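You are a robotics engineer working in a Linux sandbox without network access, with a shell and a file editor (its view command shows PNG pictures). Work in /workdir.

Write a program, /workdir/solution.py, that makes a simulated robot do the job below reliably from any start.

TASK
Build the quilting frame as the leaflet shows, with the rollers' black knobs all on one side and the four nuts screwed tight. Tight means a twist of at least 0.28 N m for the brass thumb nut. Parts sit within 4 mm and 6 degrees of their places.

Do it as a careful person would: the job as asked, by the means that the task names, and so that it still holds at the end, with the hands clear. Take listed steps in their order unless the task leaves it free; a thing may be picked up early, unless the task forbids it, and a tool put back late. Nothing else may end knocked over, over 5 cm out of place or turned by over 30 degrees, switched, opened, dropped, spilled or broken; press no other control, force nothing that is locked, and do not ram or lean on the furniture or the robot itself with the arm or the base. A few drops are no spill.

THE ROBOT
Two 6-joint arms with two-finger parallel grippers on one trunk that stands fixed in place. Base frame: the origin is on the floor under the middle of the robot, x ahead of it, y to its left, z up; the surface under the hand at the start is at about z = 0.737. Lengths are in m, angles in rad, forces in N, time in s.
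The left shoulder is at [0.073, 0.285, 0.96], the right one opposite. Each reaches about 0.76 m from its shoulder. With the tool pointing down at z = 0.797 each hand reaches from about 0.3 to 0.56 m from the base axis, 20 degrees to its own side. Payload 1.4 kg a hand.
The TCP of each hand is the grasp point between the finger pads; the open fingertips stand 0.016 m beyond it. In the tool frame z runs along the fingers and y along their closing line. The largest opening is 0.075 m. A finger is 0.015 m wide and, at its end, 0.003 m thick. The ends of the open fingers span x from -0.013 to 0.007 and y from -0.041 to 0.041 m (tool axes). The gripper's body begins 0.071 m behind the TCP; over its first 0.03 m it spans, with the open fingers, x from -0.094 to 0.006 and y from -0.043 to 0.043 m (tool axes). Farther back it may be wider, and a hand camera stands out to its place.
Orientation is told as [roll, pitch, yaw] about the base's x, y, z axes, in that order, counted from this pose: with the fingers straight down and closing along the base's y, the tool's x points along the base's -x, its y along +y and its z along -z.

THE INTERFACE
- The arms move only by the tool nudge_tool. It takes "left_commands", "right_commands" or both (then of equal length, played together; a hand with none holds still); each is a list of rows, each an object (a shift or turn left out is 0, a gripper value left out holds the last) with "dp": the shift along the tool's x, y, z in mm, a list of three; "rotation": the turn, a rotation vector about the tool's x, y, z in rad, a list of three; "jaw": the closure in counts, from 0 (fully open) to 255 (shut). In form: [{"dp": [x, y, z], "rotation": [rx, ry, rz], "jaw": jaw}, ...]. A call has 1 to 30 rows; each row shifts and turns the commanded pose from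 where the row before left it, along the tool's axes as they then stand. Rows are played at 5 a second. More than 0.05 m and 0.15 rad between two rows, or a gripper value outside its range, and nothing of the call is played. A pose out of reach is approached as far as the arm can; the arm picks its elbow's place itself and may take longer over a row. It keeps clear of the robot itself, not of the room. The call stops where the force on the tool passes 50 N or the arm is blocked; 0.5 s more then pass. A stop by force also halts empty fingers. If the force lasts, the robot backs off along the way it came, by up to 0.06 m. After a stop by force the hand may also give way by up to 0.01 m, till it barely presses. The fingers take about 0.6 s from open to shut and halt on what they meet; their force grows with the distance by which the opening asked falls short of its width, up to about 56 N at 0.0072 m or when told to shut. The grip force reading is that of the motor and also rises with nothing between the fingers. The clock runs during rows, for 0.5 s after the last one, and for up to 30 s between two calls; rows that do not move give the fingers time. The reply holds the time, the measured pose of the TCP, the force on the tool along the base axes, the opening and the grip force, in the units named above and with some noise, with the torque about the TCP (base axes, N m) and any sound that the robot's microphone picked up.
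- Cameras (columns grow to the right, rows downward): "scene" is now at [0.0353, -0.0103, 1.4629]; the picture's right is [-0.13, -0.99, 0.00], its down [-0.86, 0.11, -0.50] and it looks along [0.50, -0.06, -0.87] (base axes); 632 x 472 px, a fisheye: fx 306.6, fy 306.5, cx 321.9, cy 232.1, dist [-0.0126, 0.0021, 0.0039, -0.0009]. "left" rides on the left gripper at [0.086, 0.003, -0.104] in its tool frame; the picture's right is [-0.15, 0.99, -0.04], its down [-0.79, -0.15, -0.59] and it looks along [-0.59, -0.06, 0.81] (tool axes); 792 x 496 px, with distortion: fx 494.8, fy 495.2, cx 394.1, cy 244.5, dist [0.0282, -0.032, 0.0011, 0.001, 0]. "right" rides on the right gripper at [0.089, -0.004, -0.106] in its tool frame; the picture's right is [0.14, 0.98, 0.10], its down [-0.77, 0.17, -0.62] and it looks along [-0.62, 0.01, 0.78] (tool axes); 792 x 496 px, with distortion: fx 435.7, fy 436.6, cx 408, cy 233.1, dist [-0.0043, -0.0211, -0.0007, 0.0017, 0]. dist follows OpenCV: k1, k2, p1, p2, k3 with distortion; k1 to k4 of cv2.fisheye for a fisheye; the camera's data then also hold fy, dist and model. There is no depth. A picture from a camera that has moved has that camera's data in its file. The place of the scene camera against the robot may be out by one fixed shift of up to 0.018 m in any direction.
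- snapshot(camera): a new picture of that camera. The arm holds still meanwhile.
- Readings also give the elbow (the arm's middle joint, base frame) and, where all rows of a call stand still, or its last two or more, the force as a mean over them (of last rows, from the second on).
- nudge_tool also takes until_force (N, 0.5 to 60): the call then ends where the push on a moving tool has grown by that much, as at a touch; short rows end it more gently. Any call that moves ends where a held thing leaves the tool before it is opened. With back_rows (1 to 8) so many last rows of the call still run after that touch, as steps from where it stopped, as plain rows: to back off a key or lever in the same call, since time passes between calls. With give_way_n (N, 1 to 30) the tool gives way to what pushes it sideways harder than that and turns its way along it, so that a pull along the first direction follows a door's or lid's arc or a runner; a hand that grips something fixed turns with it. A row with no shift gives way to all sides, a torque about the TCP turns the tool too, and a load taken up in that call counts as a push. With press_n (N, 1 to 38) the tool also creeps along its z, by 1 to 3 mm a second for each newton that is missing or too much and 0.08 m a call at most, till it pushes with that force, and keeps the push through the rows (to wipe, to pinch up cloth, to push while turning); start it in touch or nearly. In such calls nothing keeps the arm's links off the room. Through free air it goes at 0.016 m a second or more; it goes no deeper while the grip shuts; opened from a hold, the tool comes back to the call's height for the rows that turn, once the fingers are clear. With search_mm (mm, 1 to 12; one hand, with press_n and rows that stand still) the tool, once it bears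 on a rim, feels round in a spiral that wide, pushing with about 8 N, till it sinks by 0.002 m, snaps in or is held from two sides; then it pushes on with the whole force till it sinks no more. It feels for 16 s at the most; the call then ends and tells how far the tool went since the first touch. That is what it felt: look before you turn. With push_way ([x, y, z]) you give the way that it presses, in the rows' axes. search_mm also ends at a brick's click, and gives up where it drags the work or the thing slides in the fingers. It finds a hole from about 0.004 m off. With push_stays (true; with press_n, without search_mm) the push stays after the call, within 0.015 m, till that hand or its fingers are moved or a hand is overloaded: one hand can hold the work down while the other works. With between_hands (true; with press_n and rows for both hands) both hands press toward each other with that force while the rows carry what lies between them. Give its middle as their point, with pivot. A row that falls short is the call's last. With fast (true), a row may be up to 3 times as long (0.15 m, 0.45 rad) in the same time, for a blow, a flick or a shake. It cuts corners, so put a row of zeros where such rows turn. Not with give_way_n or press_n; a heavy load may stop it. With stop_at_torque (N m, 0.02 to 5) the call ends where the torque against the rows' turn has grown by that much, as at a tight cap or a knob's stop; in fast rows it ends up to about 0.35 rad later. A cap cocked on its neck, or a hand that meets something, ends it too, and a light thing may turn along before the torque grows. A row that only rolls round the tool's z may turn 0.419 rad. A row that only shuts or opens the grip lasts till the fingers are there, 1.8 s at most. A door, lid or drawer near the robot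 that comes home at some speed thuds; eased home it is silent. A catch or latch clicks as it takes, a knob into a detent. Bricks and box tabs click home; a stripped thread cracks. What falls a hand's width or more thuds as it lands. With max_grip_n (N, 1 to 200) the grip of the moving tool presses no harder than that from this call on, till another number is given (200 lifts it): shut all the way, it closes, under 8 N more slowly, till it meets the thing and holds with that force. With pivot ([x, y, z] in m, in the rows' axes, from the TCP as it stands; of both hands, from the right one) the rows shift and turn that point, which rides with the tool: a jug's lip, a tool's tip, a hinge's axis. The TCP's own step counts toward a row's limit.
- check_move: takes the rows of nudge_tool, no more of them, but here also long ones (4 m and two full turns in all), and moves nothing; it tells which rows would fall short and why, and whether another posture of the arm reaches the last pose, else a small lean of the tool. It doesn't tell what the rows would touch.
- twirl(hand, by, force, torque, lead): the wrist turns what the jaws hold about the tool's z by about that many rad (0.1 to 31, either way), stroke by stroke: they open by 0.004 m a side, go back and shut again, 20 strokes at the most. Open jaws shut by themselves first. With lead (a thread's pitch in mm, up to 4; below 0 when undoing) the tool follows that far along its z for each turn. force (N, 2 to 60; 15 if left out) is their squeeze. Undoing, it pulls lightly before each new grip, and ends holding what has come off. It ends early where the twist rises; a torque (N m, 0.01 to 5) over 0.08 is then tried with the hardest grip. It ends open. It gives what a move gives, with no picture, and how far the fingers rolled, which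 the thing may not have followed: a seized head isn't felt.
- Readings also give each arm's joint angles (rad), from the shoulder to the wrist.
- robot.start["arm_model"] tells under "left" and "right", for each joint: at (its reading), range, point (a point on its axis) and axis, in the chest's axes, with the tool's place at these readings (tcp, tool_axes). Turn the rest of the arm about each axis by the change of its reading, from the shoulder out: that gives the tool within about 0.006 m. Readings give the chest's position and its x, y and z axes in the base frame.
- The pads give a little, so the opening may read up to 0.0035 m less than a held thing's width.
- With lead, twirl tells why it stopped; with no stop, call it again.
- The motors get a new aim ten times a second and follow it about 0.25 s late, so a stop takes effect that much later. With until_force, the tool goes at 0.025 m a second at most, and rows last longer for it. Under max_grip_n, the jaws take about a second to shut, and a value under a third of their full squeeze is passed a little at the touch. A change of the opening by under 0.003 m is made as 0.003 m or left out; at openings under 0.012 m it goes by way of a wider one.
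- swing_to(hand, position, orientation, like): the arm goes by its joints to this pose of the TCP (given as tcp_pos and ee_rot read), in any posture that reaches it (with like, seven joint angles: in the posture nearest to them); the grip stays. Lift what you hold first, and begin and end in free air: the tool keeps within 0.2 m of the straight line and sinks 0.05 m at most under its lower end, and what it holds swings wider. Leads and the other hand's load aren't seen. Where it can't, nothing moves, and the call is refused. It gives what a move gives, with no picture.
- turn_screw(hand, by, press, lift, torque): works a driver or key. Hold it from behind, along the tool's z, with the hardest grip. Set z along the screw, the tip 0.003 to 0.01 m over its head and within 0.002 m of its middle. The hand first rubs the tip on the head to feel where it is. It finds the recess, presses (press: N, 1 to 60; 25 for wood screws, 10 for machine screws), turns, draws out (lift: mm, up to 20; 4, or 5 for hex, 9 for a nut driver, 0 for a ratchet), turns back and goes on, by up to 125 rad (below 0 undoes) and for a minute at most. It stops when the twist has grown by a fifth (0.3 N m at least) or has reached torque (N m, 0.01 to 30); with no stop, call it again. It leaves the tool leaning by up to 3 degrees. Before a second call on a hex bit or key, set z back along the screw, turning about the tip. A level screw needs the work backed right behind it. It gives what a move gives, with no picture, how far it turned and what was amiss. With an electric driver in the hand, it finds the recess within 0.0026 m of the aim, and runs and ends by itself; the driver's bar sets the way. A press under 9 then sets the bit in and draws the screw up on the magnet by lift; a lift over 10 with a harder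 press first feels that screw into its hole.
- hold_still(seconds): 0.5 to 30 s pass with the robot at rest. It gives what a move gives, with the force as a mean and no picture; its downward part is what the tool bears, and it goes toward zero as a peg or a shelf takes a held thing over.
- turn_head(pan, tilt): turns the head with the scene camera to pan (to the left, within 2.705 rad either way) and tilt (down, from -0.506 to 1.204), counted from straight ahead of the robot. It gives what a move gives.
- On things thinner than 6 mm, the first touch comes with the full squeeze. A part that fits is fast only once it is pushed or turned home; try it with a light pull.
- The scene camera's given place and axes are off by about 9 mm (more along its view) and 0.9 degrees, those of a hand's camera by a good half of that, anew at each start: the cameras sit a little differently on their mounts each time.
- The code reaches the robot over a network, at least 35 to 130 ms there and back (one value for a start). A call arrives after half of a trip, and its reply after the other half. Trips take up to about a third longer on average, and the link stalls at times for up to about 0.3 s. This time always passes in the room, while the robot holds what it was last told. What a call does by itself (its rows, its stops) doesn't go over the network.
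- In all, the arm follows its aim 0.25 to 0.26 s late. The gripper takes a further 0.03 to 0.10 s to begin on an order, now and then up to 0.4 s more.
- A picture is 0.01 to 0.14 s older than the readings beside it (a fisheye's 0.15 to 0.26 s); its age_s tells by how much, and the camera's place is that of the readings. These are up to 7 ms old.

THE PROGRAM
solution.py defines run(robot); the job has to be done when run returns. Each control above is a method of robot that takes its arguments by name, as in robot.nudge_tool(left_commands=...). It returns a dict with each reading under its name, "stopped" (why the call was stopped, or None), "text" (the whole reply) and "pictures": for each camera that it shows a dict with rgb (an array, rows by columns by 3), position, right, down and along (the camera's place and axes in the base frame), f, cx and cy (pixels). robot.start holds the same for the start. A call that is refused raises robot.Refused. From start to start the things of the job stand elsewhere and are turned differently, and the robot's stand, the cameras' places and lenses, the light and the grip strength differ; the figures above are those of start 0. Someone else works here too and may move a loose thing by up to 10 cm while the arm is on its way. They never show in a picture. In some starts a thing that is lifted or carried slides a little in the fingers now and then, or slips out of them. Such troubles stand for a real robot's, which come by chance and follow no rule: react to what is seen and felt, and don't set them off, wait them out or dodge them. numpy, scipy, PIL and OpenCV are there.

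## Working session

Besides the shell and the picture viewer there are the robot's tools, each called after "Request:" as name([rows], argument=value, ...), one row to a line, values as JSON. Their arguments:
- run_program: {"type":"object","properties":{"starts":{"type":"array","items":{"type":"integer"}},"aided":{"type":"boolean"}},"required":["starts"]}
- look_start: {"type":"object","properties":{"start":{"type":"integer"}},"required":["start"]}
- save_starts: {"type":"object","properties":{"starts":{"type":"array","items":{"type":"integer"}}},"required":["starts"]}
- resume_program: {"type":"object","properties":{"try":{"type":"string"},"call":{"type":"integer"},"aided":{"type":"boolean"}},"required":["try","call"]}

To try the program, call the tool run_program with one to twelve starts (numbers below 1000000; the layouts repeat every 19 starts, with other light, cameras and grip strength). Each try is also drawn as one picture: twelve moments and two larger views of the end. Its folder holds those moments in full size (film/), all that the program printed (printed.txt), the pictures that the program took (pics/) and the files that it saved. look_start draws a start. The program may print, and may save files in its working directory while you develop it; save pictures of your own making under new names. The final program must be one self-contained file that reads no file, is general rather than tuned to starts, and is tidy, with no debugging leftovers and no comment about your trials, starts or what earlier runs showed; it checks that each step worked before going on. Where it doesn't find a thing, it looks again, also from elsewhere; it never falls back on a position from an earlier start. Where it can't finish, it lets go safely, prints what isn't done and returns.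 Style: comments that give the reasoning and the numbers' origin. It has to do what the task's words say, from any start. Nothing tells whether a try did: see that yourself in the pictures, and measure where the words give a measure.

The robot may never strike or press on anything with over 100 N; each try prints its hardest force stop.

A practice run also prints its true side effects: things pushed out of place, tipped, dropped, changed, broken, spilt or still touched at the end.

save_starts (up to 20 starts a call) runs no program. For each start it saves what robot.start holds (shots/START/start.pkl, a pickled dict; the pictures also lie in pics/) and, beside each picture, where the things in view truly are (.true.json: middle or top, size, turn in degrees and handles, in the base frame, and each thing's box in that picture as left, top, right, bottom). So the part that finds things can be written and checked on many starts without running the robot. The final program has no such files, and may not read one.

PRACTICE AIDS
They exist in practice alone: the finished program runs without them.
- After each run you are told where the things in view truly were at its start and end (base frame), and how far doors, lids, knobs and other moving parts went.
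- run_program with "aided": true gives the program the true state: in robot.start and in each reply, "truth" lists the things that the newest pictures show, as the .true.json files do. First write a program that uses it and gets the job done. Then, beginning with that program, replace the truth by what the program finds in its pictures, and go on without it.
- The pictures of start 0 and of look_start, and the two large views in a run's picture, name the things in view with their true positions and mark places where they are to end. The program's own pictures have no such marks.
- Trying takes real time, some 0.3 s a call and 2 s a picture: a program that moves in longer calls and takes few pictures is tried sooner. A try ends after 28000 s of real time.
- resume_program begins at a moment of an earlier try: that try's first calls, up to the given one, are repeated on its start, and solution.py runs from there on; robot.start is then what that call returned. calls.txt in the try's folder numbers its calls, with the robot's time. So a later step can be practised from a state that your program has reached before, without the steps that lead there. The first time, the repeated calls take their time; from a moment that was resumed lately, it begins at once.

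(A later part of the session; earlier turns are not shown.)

Request:
run_program(starts=[401,402,403,404,405,406,407,408,409,410,411,412])

```text
start 401: the program ran to its end; ended at 2638 s after 1308 calls; force stops 0; side effects: none; picture: runs/048_start401/film.png
truly, at the start (base frame, m): frame leg middle [0.358, -0.313, 0.815], turned 86.0 degrees; frame leg middle [0.424, -0.318, 0.815], turned 86.0 degrees; frame leg middle [0.491, -0.323, 0.815], turned -92.0 degrees; frame leg middle [0.558, -0.328, 0.815], turned 86.0 degrees; notched rail middle [0.505, 0.249, 0.758], turned 178.0 degrees; notched rail middle [0.596, -0.142, 0.758], turned 170.0 degrees; quilt roller middle [0.512, 0.435, 0.764], turned -4.0 degrees; quilt roller middle [0.508, 0.378, 0.764], turned -4.0 degrees; quilt roller middle [0.504, 0.32, 0.764], turned -4.0 degrees; keeper bar middle [0.496, -0.196, 0.753], turned -168.0 degrees; keeper bar middle [0.461, -0.261, 0.753], turned 167.0 degrees; brass thumb nut middle [0.377, 0.144, 0.754], turned -83.0 degrees; brass thumb nut middle [0.35, 0.067, 0.754], turned 158.0 degrees; brass thumb nut middle [0.376, 0.017, 0.754], turned 144.0 degrees; brass thumb nut middle [0.36, -0.026, 0.754], turned -81.0 degrees; project board middle [0.485, 0.057, 0.754], turned -94.0 degrees
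truly, at the end (base frame, m): frame leg middle [0.596, 0.175, 0.815], turned 174.0 degrees; frame leg middle [0.452, 0.186, 0.815], turned 174.0 degrees; frame leg middle [0.576, -0.077, 0.815], turned -96.0 degrees; frame leg middle [0.433, -0.066, 0.815], turned 83.0 degrees; notched rail middle [0.525, 0.181, 0.844], turned 176.0 degrees; notched rail middle [0.505, -0.071, 0.844], turned 175.0 degrees; quilt roller middle [0.475, 0.054, 0.849], turned -95.0 degrees; quilt roller middle [0.515, 0.051, 0.849], turned -94.0 degrees; quilt roller middle [0.555, 0.048, 0.849], turned -94.0 degrees; keeper bar middle [0.525, 0.181, 0.862], turned 176.0 degrees; keeper bar middle [0.505, -0.07, 0.862], turned 175.0 degrees; brass thumb nut middle [0.596, 0.175, 0.874], turned 141.0 degrees; brass thumb nut middle [0.452, 0.186, 0.874], turned 80.0 degrees; brass thumb nut middle [0.576, -0.076, 0.874], turned 27.0 degrees; brass thumb nut middle [0.433, -0.065, 0.874], turned 73.0 degrees
Trying again, as the left arm stopped: stopped in row 7 (left hand): the held thing left the tool; the commanded pose is now the measured one.
The frame is built and its four nuts are tight.

start 402: the program ran to its end; ended at 2587 s after 1307 calls; force stops 0; side effects: none; picture: runs/048_start402/film.png
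truly, at the start (base frame, m): frame leg middle [0.354, -0.316, 0.827], turned 87.0 degrees; frame leg middle [0.421, -0.319, 0.827], turned 87.0 degrees; frame leg middle [0.488, -0.322, 0.827], turned 87.0 degrees; frame leg middle [0.555, -0.325, 0.827], turned -91.0 degrees; notched rail middle [0.489, 0.268, 0.77], turned 178.0 degrees; notched rail middle [0.476, -0.129, 0.77], turned -6.0 degrees; quilt roller middle [0.489, 0.436, 0.776], turned -3.0 degrees; quilt roller middle [0.487, 0.379, 0.776], turned -3.0 degrees; quilt roller middle [0.484, 0.321, 0.776], turned -3.0 degrees; keeper bar middle [0.412, -0.18, 0.765], turned 170.0 degrees; keeper bar middle [0.408, -0.247, 0.765], turned -167.0 degrees; brass thumb nut middle [0.366, 0.174, 0.765], turned -20.0 degrees; brass thumb nut middle [0.339, 0.086, 0.765], turned -105.0 degrees; brass thumb nut middle [0.334, 0.03, 0.765], turned 4.0 degrees; brass thumb nut middle [0.349, -0.056, 0.765], turned -39.0 degrees; project board middle [0.472, 0.057, 0.765], turned -93.0 degrees
truly, at the end (base frame, m): frame leg middle [0.579, 0.179, 0.827], turned 176.0 degrees; frame leg middle [0.436, 0.185, 0.827], turned 176.0 degrees; frame leg middle [0.425, -0.067, 0.827], turned -94.0 degrees; notched rail middle [0.508, 0.182, 0.856], turned 178.0 degrees; notched rail middle [0.498, -0.071, 0.856], turned -2.0 degrees; quilt roller middle [0.463, 0.052, 0.861], turned -92.0 degrees; quilt roller middle [0.503, 0.05, 0.861], turned -92.0 degrees; quilt roller middle [0.543, 0.049, 0.861], turned -93.0 degrees; keeper bar middle [0.507, 0.182, 0.874], turned 178.0 degrees; keeper bar middle [0.497, -0.071, 0.874], turned 178.0 degrees; brass thumb nut middle [0.579, 0.179, 0.886], turned -128.0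 degrees; brass thumb nut middle [0.436, 0.185, 0.886], turned -64.0 degrees; brass thumb nut middle [0.425, -0.067, 0.886], turned 11.0 degrees; brass thumb nut middle [0.569, -0.073, 0.886], turned 162.0 degrees
Trying again, as the hand does not get to a leg.
The frame is built and its four nuts are tight.

start 403: the program ran to its end; ended at 2974 s after 1455 calls; force stops 0; side effects: none; picture: runs/048_start403/film.png
truly, at the start (base frame, m): frame leg middle [0.473, -0.389, 0.819], turned 95.0 degrees; frame leg middle [0.539, -0.383, 0.819], turned 95.0 degrees; frame leg middle [0.604, -0.378, 0.819], turned 95.0 degrees; frame leg middle [0.669, -0.373, 0.819], turned 95.0 degrees; notched rail middle [0.527, 0.178, 0.764], turned -165.0 degrees; notched rail middle [0.706, -0.038, 0.755], turned -84.0 degrees; quilt roller middle [0.511, 0.357, 0.77], turned 5.0 degrees; quilt roller middle [0.516, 0.301, 0.77], turned 5.0 degrees; quilt roller middle [0.52, 0.245, 0.77], turned 5.0 degrees; keeper bar middle [0.451, -0.298, 0.758], turned 174.0 degrees; keeper bar middle [0.625, -0.319, 0.758], turned 14.0 degrees; brass thumb nut middle [0.444, 0.072, 0.759], turned -146.0 degrees; brass thumb nut middle [0.437, -0.005, 0.759], turned 36.0 degrees; brass thumb nut middle [0.448, -0.049, 0.759], turned 68.0 degrees; brass thumb nut middle [0.453, -0.086, 0.759], turned -52.0 degrees
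truly, at the end (base frame, m): frame leg middle [0.652, -0.126, 0.819], turned 93.0 degrees; frame leg middle [0.63, 0.12, 0.819], turned -177.0 degrees; frame leg middle [0.491, 0.108, 0.819], turned 93.0 degrees; frame leg middle [0.512, -0.138, 0.819], turned -177.0 degrees; notched rail middle [0.56, 0.114, 0.848], turned -175.0 degrees; notched rail middle [0.582, -0.133, 0.848], turned 5.0 degrees; quilt roller middle [0.533, -0.017, 0.853], turned -85.0 degrees; quilt roller middle [0.572, -0.013, 0.853], turned -85.0 degrees; quilt roller middle [0.61, -0.009, 0.853], turned -85.0 degrees; keeper bar middle [0.56, 0.114, 0.865], turned -175.0 degrees; keeper bar middle [0.582, -0.133, 0.865], turned 5.0 degrees; brass thumb nut middle [0.63, 0.12, 0.877], turned -170.0 degrees; brass thumb nut middle [0.491, 0.108, 0.877], turned 65.0 degrees; brass thumb nut middle [0.512, -0.138, 0.877], turned 170.0 degrees; brass thumb nut middle [0.652, -0.126, 0.877], turned 38.0 degrees
Trying again, as the right hand does not get where it should.
Trying again, as the hand does not get to a rail.
Trying again, as the left arm stopped: stopped in row 5 (left hand): the held thing left the tool; the commanded pose is now the measured one.
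Trying again, as a keeper is no longer where it was.
The frame is built and its four nuts are tight.

start 404: the program ran to its end; ended at 1236 s after 411 calls; force stops 0; side effects: none; picture: runs/048_start404/film.png
truly, at the start (base frame, m): frame leg middle [0.391, -0.415, 0.824], turned -91.0 degrees; frame leg middle [0.459, -0.42, 0.824], turned 85.0 degrees; frame leg middle [0.526, -0.426, 0.824], turned 85.0 degrees; frame leg middle [0.593, -0.431, 0.824], turned 85.0 degrees; notched rail middle [0.342, 0.043, 0.756], turned 93.0 degrees; notched rail middle [0.446, -0.225, 0.768], turned -16.0 degrees; quilt roller middle [0.554, 0.337, 0.773], turned -5.0 degrees; quilt roller middle [0.55, 0.28, 0.773], turned -5.0 degrees; quilt roller middle [0.545, 0.222, 0.773], turned -5.0 degrees; keeper bar middle [0.503, -0.325, 0.762], turned 0.0 degrees; keeper bar middle [0.509, -0.377, 0.762], turned -173.0 degrees; brass thumb nut middle [0.427, 0.095, 0.763], turned -129.0 degrees; brass thumb nut middle [0.425, -0.019, 0.763], turned -15.0 degrees; brass thumb nut middle [0.407, -0.096, 0.763], turned 125.0 degrees; brass thumb nut middle [0.393, -0.147, 0.763], turned -16.0 degrees
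truly, at the end (base frame, m): frame leg middle [0.491, 0.087, 0.824], turned -5.0 degrees; frame leg middle [0.614, -0.179, 0.824], turned 85.0 degrees; frame leg middle [0.635, 0.075, 0.824], turned 85.0 degrees; frame leg middle [0.47, -0.167, 0.824], turned 85.0 degrees; notched rail middle [0.547, -0.07, 0.785], turned 175.0 degrees; notched rail middle [0.562, 0.08, 0.854], turned -5.0 degrees; quilt roller middle [0.554, 0.337, 0.773], turned -5.0 degrees; quilt roller middle [0.55, 0.28, 0.773], turned -5.0 degrees; quilt roller middle [0.545, 0.222, 0.773], turned -5.0 degrees; keeper bar middle [0.503, -0.325, 0.762], turned 0.0 degrees; keeper bar middle [0.509, -0.377, 0.762], turned -173.0 degrees; brass thumb nut middle [0.427, 0.095, 0.763], turned -129.0 degrees; brass thumb nut middle [0.425, -0.019, 0.763], turned -15.0 degrees; brass thumb nut middle [0.407, -0.096, 0.763], turned 125.0 degrees; brass thumb nut middle [0.393, -0.147, 0.763], turned -16.0 degrees
Trying again, as a leg has moved.
Trying again, as no free way for the left arm.
Trying again, as no free way for the left arm.
Trying again, as no free way for the left arm.
Trying again, as no free way for the left arm.
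Trying again, as no free way for the left arm.
Trying again, as no free way for the left arm.
Trying again, as no free way for the left arm.
Giving up, as no free way for the left arm.
Not done: rail in place, roller in place, roller in place, roller in place, keeper in place, keeper in place, nut in place, nut in place, nut in place, nut in place.

start 405: the program ran to its end; ended at 2283 s after 1148 calls; force stops 0; side effects: none; picture: runs/048_start405/film.png
truly, at the start (base frame, m): frame leg middle [0.38, -0.323, 0.812], turned 90.0 degrees; frame leg middle [0.448, -0.323, 0.812], turned 90.0 degrees; frame leg middle [0.515, -0.324, 0.812], turned 90.0 degrees; frame leg middle [0.583, -0.324, 0.812], turned 90.0 degrees; notched rail middle [0.477, 0.259, 0.755], turned -178.0 degrees; notched rail middle [0.314, 0.026, 0.746], turned -90.0 degrees; quilt roller middle [0.485, 0.438, 0.761], turned 0.0 degrees; quilt roller middle [0.485, 0.381, 0.761], turned 0.0 degrees; quilt roller middle [0.485, 0.323, 0.761], turned 0.0 degrees; keeper bar middle [0.518, -0.179, 0.75], turned -172.0 degrees; keeper bar middle [0.493, -0.274, 0.75], turned -180.0 degrees; brass thumb nut middle [0.348, 0.17, 0.751], turned 1.0 degrees; brass thumb nut middle [0.369, 0.12, 0.751], turned 64.0 degrees; brass thumb nut middle [0.374, 0.019, 0.751], turned -76.0 degrees; brass thumb nut middle [0.381, -0.042, 0.751], turned -154.0 degrees; project board middle [0.483, 0.057, 0.751], turned -90.0 degrees
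truly, at the end (base frame, m): frame leg middle [0.587, 0.182, 0.812], turned 176.0 degrees; frame leg middle [0.443, 0.19, 0.812], turned 175.0 degrees; frame leg middle [0.573, -0.072, 0.812], turned 175.0 degrees; frame leg middle [0.428, -0.063, 0.812], turned 174.0 degrees; notched rail middle [0.515, 0.186, 0.842], turned 176.0 degrees; notched rail middle [0.501, -0.068, 0.842], turned 177.0 degrees; quilt roller middle [0.468, 0.057, 0.847], turned -93.0 degrees; quilt roller middle [0.508, 0.054, 0.847], turned -93.0 degrees; quilt roller middle [0.549, 0.051, 0.847], turned -93.0 degrees; keeper bar middle [0.514, 0.186, 0.859], turned 177.0 degrees; keeper bar middle [0.5, -0.068, 0.859], turned 177.0 degrees; brass thumb nut middle [0.443, 0.19, 0.872], turned -3.0 degrees; brass thumb nut middle [0.587, 0.182, 0.872], turned 115.0 degrees; brass thumb nut middle [0.428, -0.063, 0.872], turned 167.0 degrees; brass thumb nut middle [0.573, -0.072, 0.872], turned -128.0 degrees
The frame is built and its four nuts are tight.

start 406: the program ran to its end; ended at 2456 s after 1211 calls; force stops 0; side effects: none; picture: runs/048_start406/film.png
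truly, at the start (base frame, m): frame leg middle [0.35, -0.267, 0.807], turned 176.0 degrees; frame leg middle [0.416, -0.269, 0.807], turned 180.0 degrees; frame leg middle [0.481, -0.271, 0.807], turned 88.0 degrees; frame leg middle [0.546, -0.273, 0.807], turned -93.0 degrees; notched rail middle [0.461, 0.294, 0.752], turned 177.0 degrees; notched rail middle [0.484, -0.096, 0.752], turned 167.0 degrees; quilt roller middle [0.474, 0.468, 0.757], turned -2.0 degrees; quilt roller middle [0.472, 0.412, 0.757], turned -2.0 degrees; quilt roller middle [0.47, 0.356, 0.757], turned -2.0 degrees; keeper bar middle [0.457, -0.167, 0.746], turned -169.0 degrees; keeper bar middle [0.469, -0.226, 0.746], turned -180.0 degrees; brass thumb nut middle [0.361, 0.194, 0.747], turned -158.0 degrees; brass thumb nut middle [0.325, 0.129, 0.747], turned -12.0 degrees; brass thumb nut middle [0.362, 0.083, 0.747], turned 147.0 degrees; brass thumb nut middle [0.353, 0.027, 0.747], turned 110.0 degrees
truly, at the end (base frame, m): frame leg middle [0.565, 0.217, 0.807], turned -94.0 degrees; frame leg middle [0.425, 0.222, 0.807], turned -94.0 degrees; frame leg middle [0.418, -0.024, 0.807], turned 176.0 degrees; frame leg middle [0.558, -0.029, 0.807], turned 176.0 degrees; notched rail middle [0.495, 0.22, 0.835], turned 178.0 degrees; notched rail middle [0.488, -0.027, 0.835], turned 178.0 degrees; quilt roller middle [0.452, 0.094, 0.84], turned -92.0 degrees; quilt roller middle [0.491, 0.092, 0.84], turned -92.0 degrees; quilt roller middle [0.531, 0.09, 0.84], turned -92.0 degrees; keeper bar middle [0.495, 0.219, 0.852], turned 178.0 degrees; keeper bar middle [0.488, -0.027, 0.852], turned 178.0 degrees; brass thumb nut middle [0.565, 0.217, 0.864], turned 31.0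 degrees; brass thumb nut middle [0.425, 0.222, 0.864], turned -32.0 degrees; brass thumb nut middle [0.418, -0.024, 0.864], turned 7.0 degrees; brass thumb nut middle [0.558, -0.029, 0.864], turned -51.0 degrees
The frame is built and its four nuts are tight.

start 407: the program ran to its end; ended at 2603 s after 1262 calls; force stops 0; side effects: none; picture: runs/048_start407/film.png
truly, at the start (base frame, m): frame leg middle [0.391, -0.404, 0.824], turned 88.0 degrees; frame leg middle [0.459, -0.406, 0.824], turned 88.0 degrees; frame leg middle [0.527, -0.408, 0.824], turned 88.0 degrees; notched rail middle [0.518, 0.173, 0.767], turned 175.0 degrees; notched rail middle [0.534, -0.478, 0.755], turned -8.0 degrees; quilt roller middle [0.513, 0.36, 0.773], turned -2.0 degrees; quilt roller middle [0.512, 0.302, 0.773], turned -2.0 degrees; quilt roller middle [0.51, 0.244, 0.773], turned -2.0 degrees; keeper bar middle [0.507, -0.294, 0.761], turned 152.0 degrees; keeper bar middle [0.443, -0.337, 0.761], turned -12.0 degrees; brass thumb nut middle [0.387, 0.093, 0.762], turned 82.0 degrees; brass thumb nut middle [0.383, -0.015, 0.762], turned -26.0 degrees; brass thumb nut middle [0.381, -0.068, 0.762], turned -170.0 degrees; brass thumb nut middle [0.397, -0.132, 0.762], turned -85.0 degrees; project board middle [0.503, -0.024, 0.762], turned -92.0 degrees; frame base middle [0.537, -0.025, 0.765], turned -92.0 degrees
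truly, at the end (base frame, m): frame leg middle [0.459, 0.102, 0.824], turned 176.0 degrees; frame leg middle [0.597, -0.158, 0.824], turned 177.0 degrees; frame leg middle [0.604, 0.098, 0.824], turned 176.0 degrees; frame leg middle [0.452, -0.154, 0.824], turned 86.0 degrees; notched rail middle [0.531, 0.1, 0.854], turned 178.0 degrees; notched rail middle [0.524, -0.156, 0.854], turned -2.0 degrees; quilt roller middle [0.487, -0.032, 0.859], turned -91.0 degrees; quilt roller middle [0.528, -0.034, 0.859], turned -91.0 degrees; quilt roller middle [0.568, -0.035, 0.859], turned -92.0 degrees; keeper bar middle [0.531, 0.1, 0.871], turned 178.0 degrees; keeper bar middle [0.524, -0.156, 0.872], turned -2.0 degrees; brass thumb nut middle [0.604, 0.098, 0.884], turned 33.0 degrees; brass thumb nut middle [0.459, 0.102, 0.884], turned 58.0 degrees; brass thumb nut middle [0.452, -0.154, 0.884], turned 152.0 degrees; brass thumb nut middle [0.597, -0.158, 0.884], turned -68.0 degrees
Trying again, as a rail is no longer where it was.
Trying again, as a rail cannot be put down with this grip.
The frame is built and its four nuts are tight.

start 408: the program ran to its end; ended at 2740 s after 1392 calls; force stops 0; side effects: none; picture: runs/048_start408/film.png
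truly, at the start (base frame, m): frame leg middle [0.39, -0.275, 0.824], turned 87.0 degrees; frame leg middle [0.456, -0.278, 0.824], turned 87.0 degrees; frame leg middle [0.522, -0.281, 0.824], turned -89.0 degrees; frame leg middle [0.589, -0.284, 0.824], turned 87.0 degrees; notched rail middle [0.389, 0.323, 0.768], turned -11.0 degrees; notched rail middle [0.506, -0.12, 0.768], turned -16.0 degrees; quilt roller middle [0.526, 0.469, 0.774], turned -3.0 degrees; quilt roller middle [0.523, 0.412, 0.774], turned -3.0 degrees; quilt roller middle [0.52, 0.355, 0.774], turned -3.0 degrees; keeper bar middle [0.585, -0.19, 0.763], turned 20.0 degrees; keeper bar middle [0.575, -0.33, 0.757], turned 176.0 degrees; brass thumb nut middle [0.396, 0.189, 0.764], turned 78.0 degrees; brass thumb nut middle [0.408, 0.137, 0.764], turned 136.0 degrees; brass thumb nut middle [0.411, 0.065, 0.764], turned -166.0 degrees; brass thumb nut middle [0.396, 0.013, 0.764], turned -67.0 degrees; project board middle [0.507, 0.094, 0.764], turned -93.0 degrees
truly, at the end (base frame, m): frame leg middle [0.47, 0.225, 0.824], turned -9.0 degrees; frame leg middle [0.441, -0.024, 0.824], turned 171.0 degrees; notched rail middle [0.541, 0.216, 0.854], turned -7.0 degrees; notched rail middle [0.512, -0.032, 0.854], turned -7.0 degrees; quilt roller middle [0.487, 0.092, 0.858], turned -97.0 degrees; quilt roller middle [0.526, 0.088, 0.858], turned -97.0 degrees; quilt roller middle [0.566, 0.083, 0.858], turned -97.0 degrees; keeper bar middle [0.541, 0.217, 0.871], turned -7.0 degrees; keeper bar middle [0.511, -0.032, 0.871], turned 173.0 degrees; brass thumb nut middle [0.611, 0.208, 0.883], turned -22.0 degrees; brass thumb nut middle [0.47, 0.225, 0.883], turned 56.0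 degrees; brass thumb nut middle [0.441, -0.024, 0.883], turned 27.0 degrees; brass thumb nut middle [0.582, -0.04, 0.883], turned -95.0 degrees
The frame is built and its four nuts are tight.

start 409: the program ran to its end; ended at 2949 s after 1472 calls; force stops 0; side effects: none; picture: runs/048_start409/film.png
truly, at the start (base frame, m): frame leg middle [0.456, -0.245, 0.81], turned 93.0 degrees; frame leg middle [0.521, -0.242, 0.81], turned 93.0 degrees; frame leg middle [0.587, -0.239, 0.81], turned 93.0 degrees; frame leg middle [0.652, -0.236, 0.81], turned -174.0 degrees; notched rail middle [0.533, 0.332, 0.755], turned 180.0 degrees; notched rail middle [0.718, -0.185, 0.746], turned 97.0 degrees; quilt roller middle [0.521, 0.496, 0.761], turned 3.0 degrees; quilt roller middle [0.524, 0.44, 0.761], turned 3.0 degrees; quilt roller middle [0.526, 0.384, 0.761], turned 3.0 degrees; keeper bar middle [0.575, -0.123, 0.75], turned 179.0 degrees; keeper bar middle [0.556, -0.158, 0.75], turned 180.0 degrees; brass thumb nut middle [0.433, 0.204, 0.751], turned -131.0 degrees; brass thumb nut middle [0.445, 0.133, 0.751], turned 27.0 degrees; brass thumb nut middle [0.401, 0.094, 0.751], turned 75.0 degrees; brass thumb nut middle [0.408, 0.008, 0.751], turned -67.0 degrees; project board middle [0.538, 0.127, 0.751], turned -87.0 degrees
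truly, at the end (base frame, m): frame leg middle [0.493, 0.251, 0.81], turned 88.0 degrees; frame leg middle [0.633, 0.004, 0.81], turned -2.0 degrees; frame leg middle [0.633, 0.25, 0.81], turned 178.0 degrees; frame leg middle [0.493, 0.005, 0.81], turned 178.0 degrees; notched rail middle [0.564, 0.251, 0.839], turned -179.0 degrees; notched rail middle [0.563, 0.004, 0.839], turned -1.0 degrees; quilt roller middle [0.525, 0.123, 0.844], turned -90.0 degrees; quilt roller middle [0.564, 0.124, 0.844], turned -90.0 degrees; quilt roller middle [0.603, 0.124, 0.844], turned -90.0 degrees; keeper bar middle [0.563, 0.251, 0.856], turned 0.0 degrees; keeper bar middle [0.563, 0.004, 0.856], turned 180.0 degrees; brass thumb nut middle [0.633, 0.25, 0.868], turned 152.0 degrees; brass thumb nut middle [0.493, 0.251, 0.868], turned -82.0 degrees; brass thumb nut middle [0.493, 0.005, 0.868], turned 8.0 degrees; brass thumb nut middle [0.633, 0.004, 0.868], turned -179.0 degrees
The frame is built and its four nuts are tight.

start 410: the program ran to its end; ended at 2689 s after 1325 calls; force stops 0; side effects: none; picture: runs/048_start410/film.png
truly, at the start (base frame, m): frame leg middle [0.35, -0.402, 0.814], turned 87.0 degrees; frame leg middle [0.419, -0.406, 0.814], turned 83.0 degrees; frame leg middle [0.489, -0.41, 0.814], turned -96.0 degrees; frame leg middle [0.559, -0.413, 0.814], turned 87.0 degrees; notched rail middle [0.494, 0.202, 0.755], turned 172.0 degrees; notched rail middle [0.461, -0.223, 0.755], turned 171.0 degrees; quilt roller middle [0.497, 0.381, 0.761], turned -3.0 degrees; quilt roller middle [0.494, 0.321, 0.761], turned -3.0 degrees; quilt roller middle [0.491, 0.261, 0.761], turned -3.0 degrees; keeper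 bar middle [0.31, -0.295, 0.749], turned 87.0 degrees; keeper bar middle [0.529, -0.317, 0.749], turned -144.0 degrees; brass thumb nut middle [0.36, 0.072, 0.75], turned 63.0 degrees; brass thumb nut middle [0.331, 0.027, 0.75], turned -14.0 degrees; brass thumb nut middle [0.384, -0.02, 0.75], turned 76.0 degrees; brass thumb nut middle [0.365, -0.078, 0.75], turned 83.0 degrees
truly, at the end (base frame, m): frame leg middle [0.426, -0.144, 0.814], turned -95.0 degrees; frame leg middle [0.439, 0.119, 0.814], turned 175.0 degrees; frame leg middle [0.575, -0.152, 0.814], turned -5.0 degrees; notched rail middle [0.515, 0.115, 0.845], turned 177.0 degrees; notched rail middle [0.501, -0.148, 0.845], turned 177.0 degrees; quilt roller middle [0.466, -0.019, 0.85], turned -93.0 degrees; quilt roller middle [0.508, -0.021, 0.85], turned -93.0 degrees; quilt roller middle [0.55, -0.023, 0.85], turned -93.0 degrees; keeper bar middle [0.515, 0.116, 0.863], turned 177.0 degrees; keeper bar middle [0.501, -0.147, 0.863], turned 177.0 degrees; brass thumb nut middle [0.589, 0.111, 0.876], turned -90.0 degrees; brass thumb nut middle [0.439, 0.119, 0.876], turned -91.0 degrees; brass thumb nut middle [0.426, -0.144, 0.876], turned 88.0 degrees; brass thumb nut middle [0.575, -0.152, 0.876], turned 61.0 degrees
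Trying again, as a rail is no longer where it was.
Trying again, as the left arm stopped: stopped in row 6 (left hand): the held thing left the tool; the commanded pose is now the measured one.
Trying again, as the right arm stopped: stopped in row 6 (right hand): the held thing left the tool; the commanded pose is now the measured one.
Trying again, as the left arm stopped: stopped in row 11 (left hand): the held thing left the tool; the commanded pose is now the measured one.
The frame is built and its four nuts are tight.

start 411: the program ran to its end; ended at 2605 s after 1342 calls; force stops 0; side effects: none; picture: runs/048_start411/film.png
truly, at the start (base frame, m): frame leg middle [0.433, -0.317, 0.819], turned 92.0 degrees; frame leg middle [0.5, -0.314, 0.819], turned 92.0 degrees; frame leg middle [0.566, -0.312, 0.819], turned 92.0 degrees; frame leg middle [0.633, -0.31, 0.819], turned -173.0 degrees; notched rail middle [0.51, 0.267, 0.763], turned -177.0 degrees; notched rail middle [0.584, -0.134, 0.763], turned 170.0 degrees; quilt roller middle [0.507, 0.439, 0.769], turned 2.0 degrees; quilt roller middle [0.509, 0.382, 0.769], turned 2.0 degrees; quilt roller middle [0.511, 0.325, 0.769], turned 2.0 degrees; keeper bar middle [0.552, -0.214, 0.758], turned -2.0 degrees; keeper bar middle [0.516, -0.26, 0.758], turned -14.0 degrees; brass thumb nut middle [0.409, 0.124, 0.758], turned -15.0 degrees; brass thumb nut middle [0.417, 0.08, 0.758], turned -77.0 degrees; brass thumb nut middle [0.401, 0.001, 0.758], turned 47.0 degrees; brass thumb nut middle [0.418, -0.056, 0.758], turned -47.0 degrees; project board middle [0.52, 0.062, 0.758], turned -88.0 degrees
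truly, at the end (base frame, m): frame leg middle [0.477, 0.187, 0.819], turned 179.0 degrees; frame leg middle [0.625, -0.061, 0.819], turned 179.0 degrees; frame leg middle [0.482, -0.064, 0.819], turned 89.0 degrees; frame leg middle [0.619, 0.19, 0.819], turned -91.0 degrees; notched rail middle [0.548, 0.188, 0.849], turned -179.0 degrees; notched rail middle [0.554, -0.062, 0.849], turned -179.0 degrees; quilt roller middle [0.512, 0.057, 0.853], turned -89.0 degrees; quilt roller middle [0.551, 0.058, 0.853], turned -89.0 degrees; quilt roller middle [0.591, 0.059, 0.853], turned -89.0 degrees; keeper bar middle [0.548, 0.188, 0.866], turned 1.0 degrees; keeper bar middle [0.554, -0.062, 0.866], turned 1.0 degrees; brass thumb nut middle [0.619, 0.19, 0.878], turned 30.0 degrees; brass thumb nut middle [0.477, 0.187, 0.878], turned -30.0 degrees; brass thumb nut middle [0.482, -0.063, 0.878], turned 121.0 degrees; brass thumb nut middle [0.625, -0.06, 0.878], turned 38.0 degrees
Trying again, as a leg has moved.
The frame is built and its four nuts are tight.

start 412: the program ran to its end; ended at 2891 s after 1454 calls; force stops 0; side effects: none; picture: runs/048_start412/film.png
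truly, at the start (base frame, m): frame leg middle [0.388, -0.258, 0.824], turned 91.0 degrees; frame leg middle [0.458, -0.256, 0.824], turned 91.0 degrees; frame leg middle [0.527, -0.255, 0.824], turned 91.0 degrees; frame leg middle [0.597, -0.253, 0.824], turned 91.0 degrees; notched rail middle [0.498, 0.354, 0.766], turned -170.0 degrees; notched rail middle [0.334, -0.094, 0.766], turned 100.0 degrees; quilt roller middle [0.475, 0.528, 0.771], turned 1.0 degrees; quilt roller middle [0.476, 0.469, 0.771], turned 1.0 degrees; quilt roller middle [0.477, 0.409, 0.771], turned 1.0 degrees; keeper bar middle [0.492, -0.12, 0.76], turned -178.0 degrees; keeper bar middle [0.483, -0.176, 0.76], turned 169.0 degrees; brass thumb nut middle [0.35, 0.222, 0.761], turned -112.0 degrees; brass thumb nut middle [0.37, 0.182, 0.761], turned 72.0 degrees; brass thumb nut middle [0.383, 0.095, 0.761], turned -150.0 degrees; brass thumb nut middle [0.372, 0.052, 0.761], turned -160.0 degrees; project board middle [0.484, 0.136, 0.761], turned -89.0 degrees
truly, at the end (base frame, m): frame leg middle [0.586, 0.269, 0.824], turned 178.0 degrees; frame leg middle [0.437, 0.269, 0.824], turned 178.0 degrees; frame leg middle [0.586, 0.007, 0.824], turned -1.0 degrees; frame leg middle [0.438, 0.007, 0.824], turned 178.0 degrees; notched rail middle [0.512, 0.269, 0.855], turned 180.0 degrees; notched rail middle [0.511, 0.007, 0.855], turned 180.0 degrees; quilt roller middle [0.471, 0.134, 0.859], turned -90.0 degrees; quilt roller middle [0.512, 0.134, 0.859], turned -90.0 degrees; quilt roller middle [0.553, 0.134, 0.859], turned -90.0 degrees; keeper bar middle [0.512, 0.269, 0.872], turned 180.0 degrees; keeper bar middle [0.513, 0.008, 0.872], turned 180.0 degrees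; brass thumb nut middle [0.437, 0.269, 0.885], turned -141.0 degrees; brass thumb nut middle [0.586, 0.269, 0.885], turned 151.0 degrees; brass thumb nut middle [0.438, 0.007, 0.885], turned -133.0 degrees; brass thumb nut middle [0.586, 0.007, 0.885], turned -170.0 degrees
Trying again, as a nut is no longer where it was.
Trying again, as a nut is no longer where it was.
Trying again, as the left hand does not get where it should.
Trying again, as the left arm stopped: stopped in row 11 (left hand): the held thing left the tool; the commanded pose is now the measured one.
Trying again, as the left arm stopped: stopped in row 2 (left hand): the held thing left the tool; the commanded pose is now the measured one.
The frame is built and its four nuts are tight.
```

```bash
cd /workdir; ls runs/048_start404 runs/048_start404/pics | head -20; ls runs/048_start404/pics | wc -l; tail -50 runs/048_start404/calls.txt | cut -c1-220
```

```text
runs/048_start404:
calls.txt
film
film.png
pics
printed.txt
solution.py

runs/048_start404/pics:
000_left.json
000_left.png
000_right.json
000_right.png
000_scene.json
000_scene.png
007_scene.json
007_scene.png
010_right.json
010_right.png
012_right.json
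260
362 928.5 s swing_to
363 932.7 s nudge_tool
364 932.7 s snapshot
365 962.6 s nudge_tool
366 963.4 s swing_to
367 966.6 s nudge_tool
368 966.6 s snapshot
369 995.8 s nudge_tool
370 996.6 s swing_to
371 996.6 s snapshot
372 1007.1 s nudge_tool
373 1008.3 s nudge_tool
374 1008.3 s snapshot
375 1018.0 s nudge_tool
376 1019.2 s nudge_tool
377 1019.9 s swing_to
378 1051.4 s nudge_tool
379 1058.2 s nudge_tool
380 1058.2 s snapshot
381 1060.9 s nudge_tool
382 1061.9 s nudge_tool
383 1061.9 s snapshot
384 1064.2 s nudge_tool
385 1065.1 s nudge_tool
386 1066.1 s nudge_tool
387 1067.5 s nudge_tool
388 1068.2 s nudge_tool
389 1070.0 s nudge_tool
390 1070.0 s snapshot
391 1073.5 s snapshot
392 1091.9 s snapshot
393 1109.6 s snapshot
394 1127.8 s snapshot
395 1145.7 s snapshot
396 1163.7 s snapshot
397 1181.4 s snapshot
398 1212.7 s nudge_tool
399 1212.7 s snapshot
400 1216.0 s nudge_tool
401 1217.1 s nudge_tool
402 1218.1 s nudge_tool
403 1219.1 s nudge_tool
404 1220.8 s nudge_tool
405 1222.2 s nudge_tool
406 1223.2 s nudge_tool
407 1225.2 s nudge_tool
408 1225.2 s snapshot
409 1232.6 s nudge_tool
410 1235.2 s nudge_tool
411 1235.9 s swing_to
```

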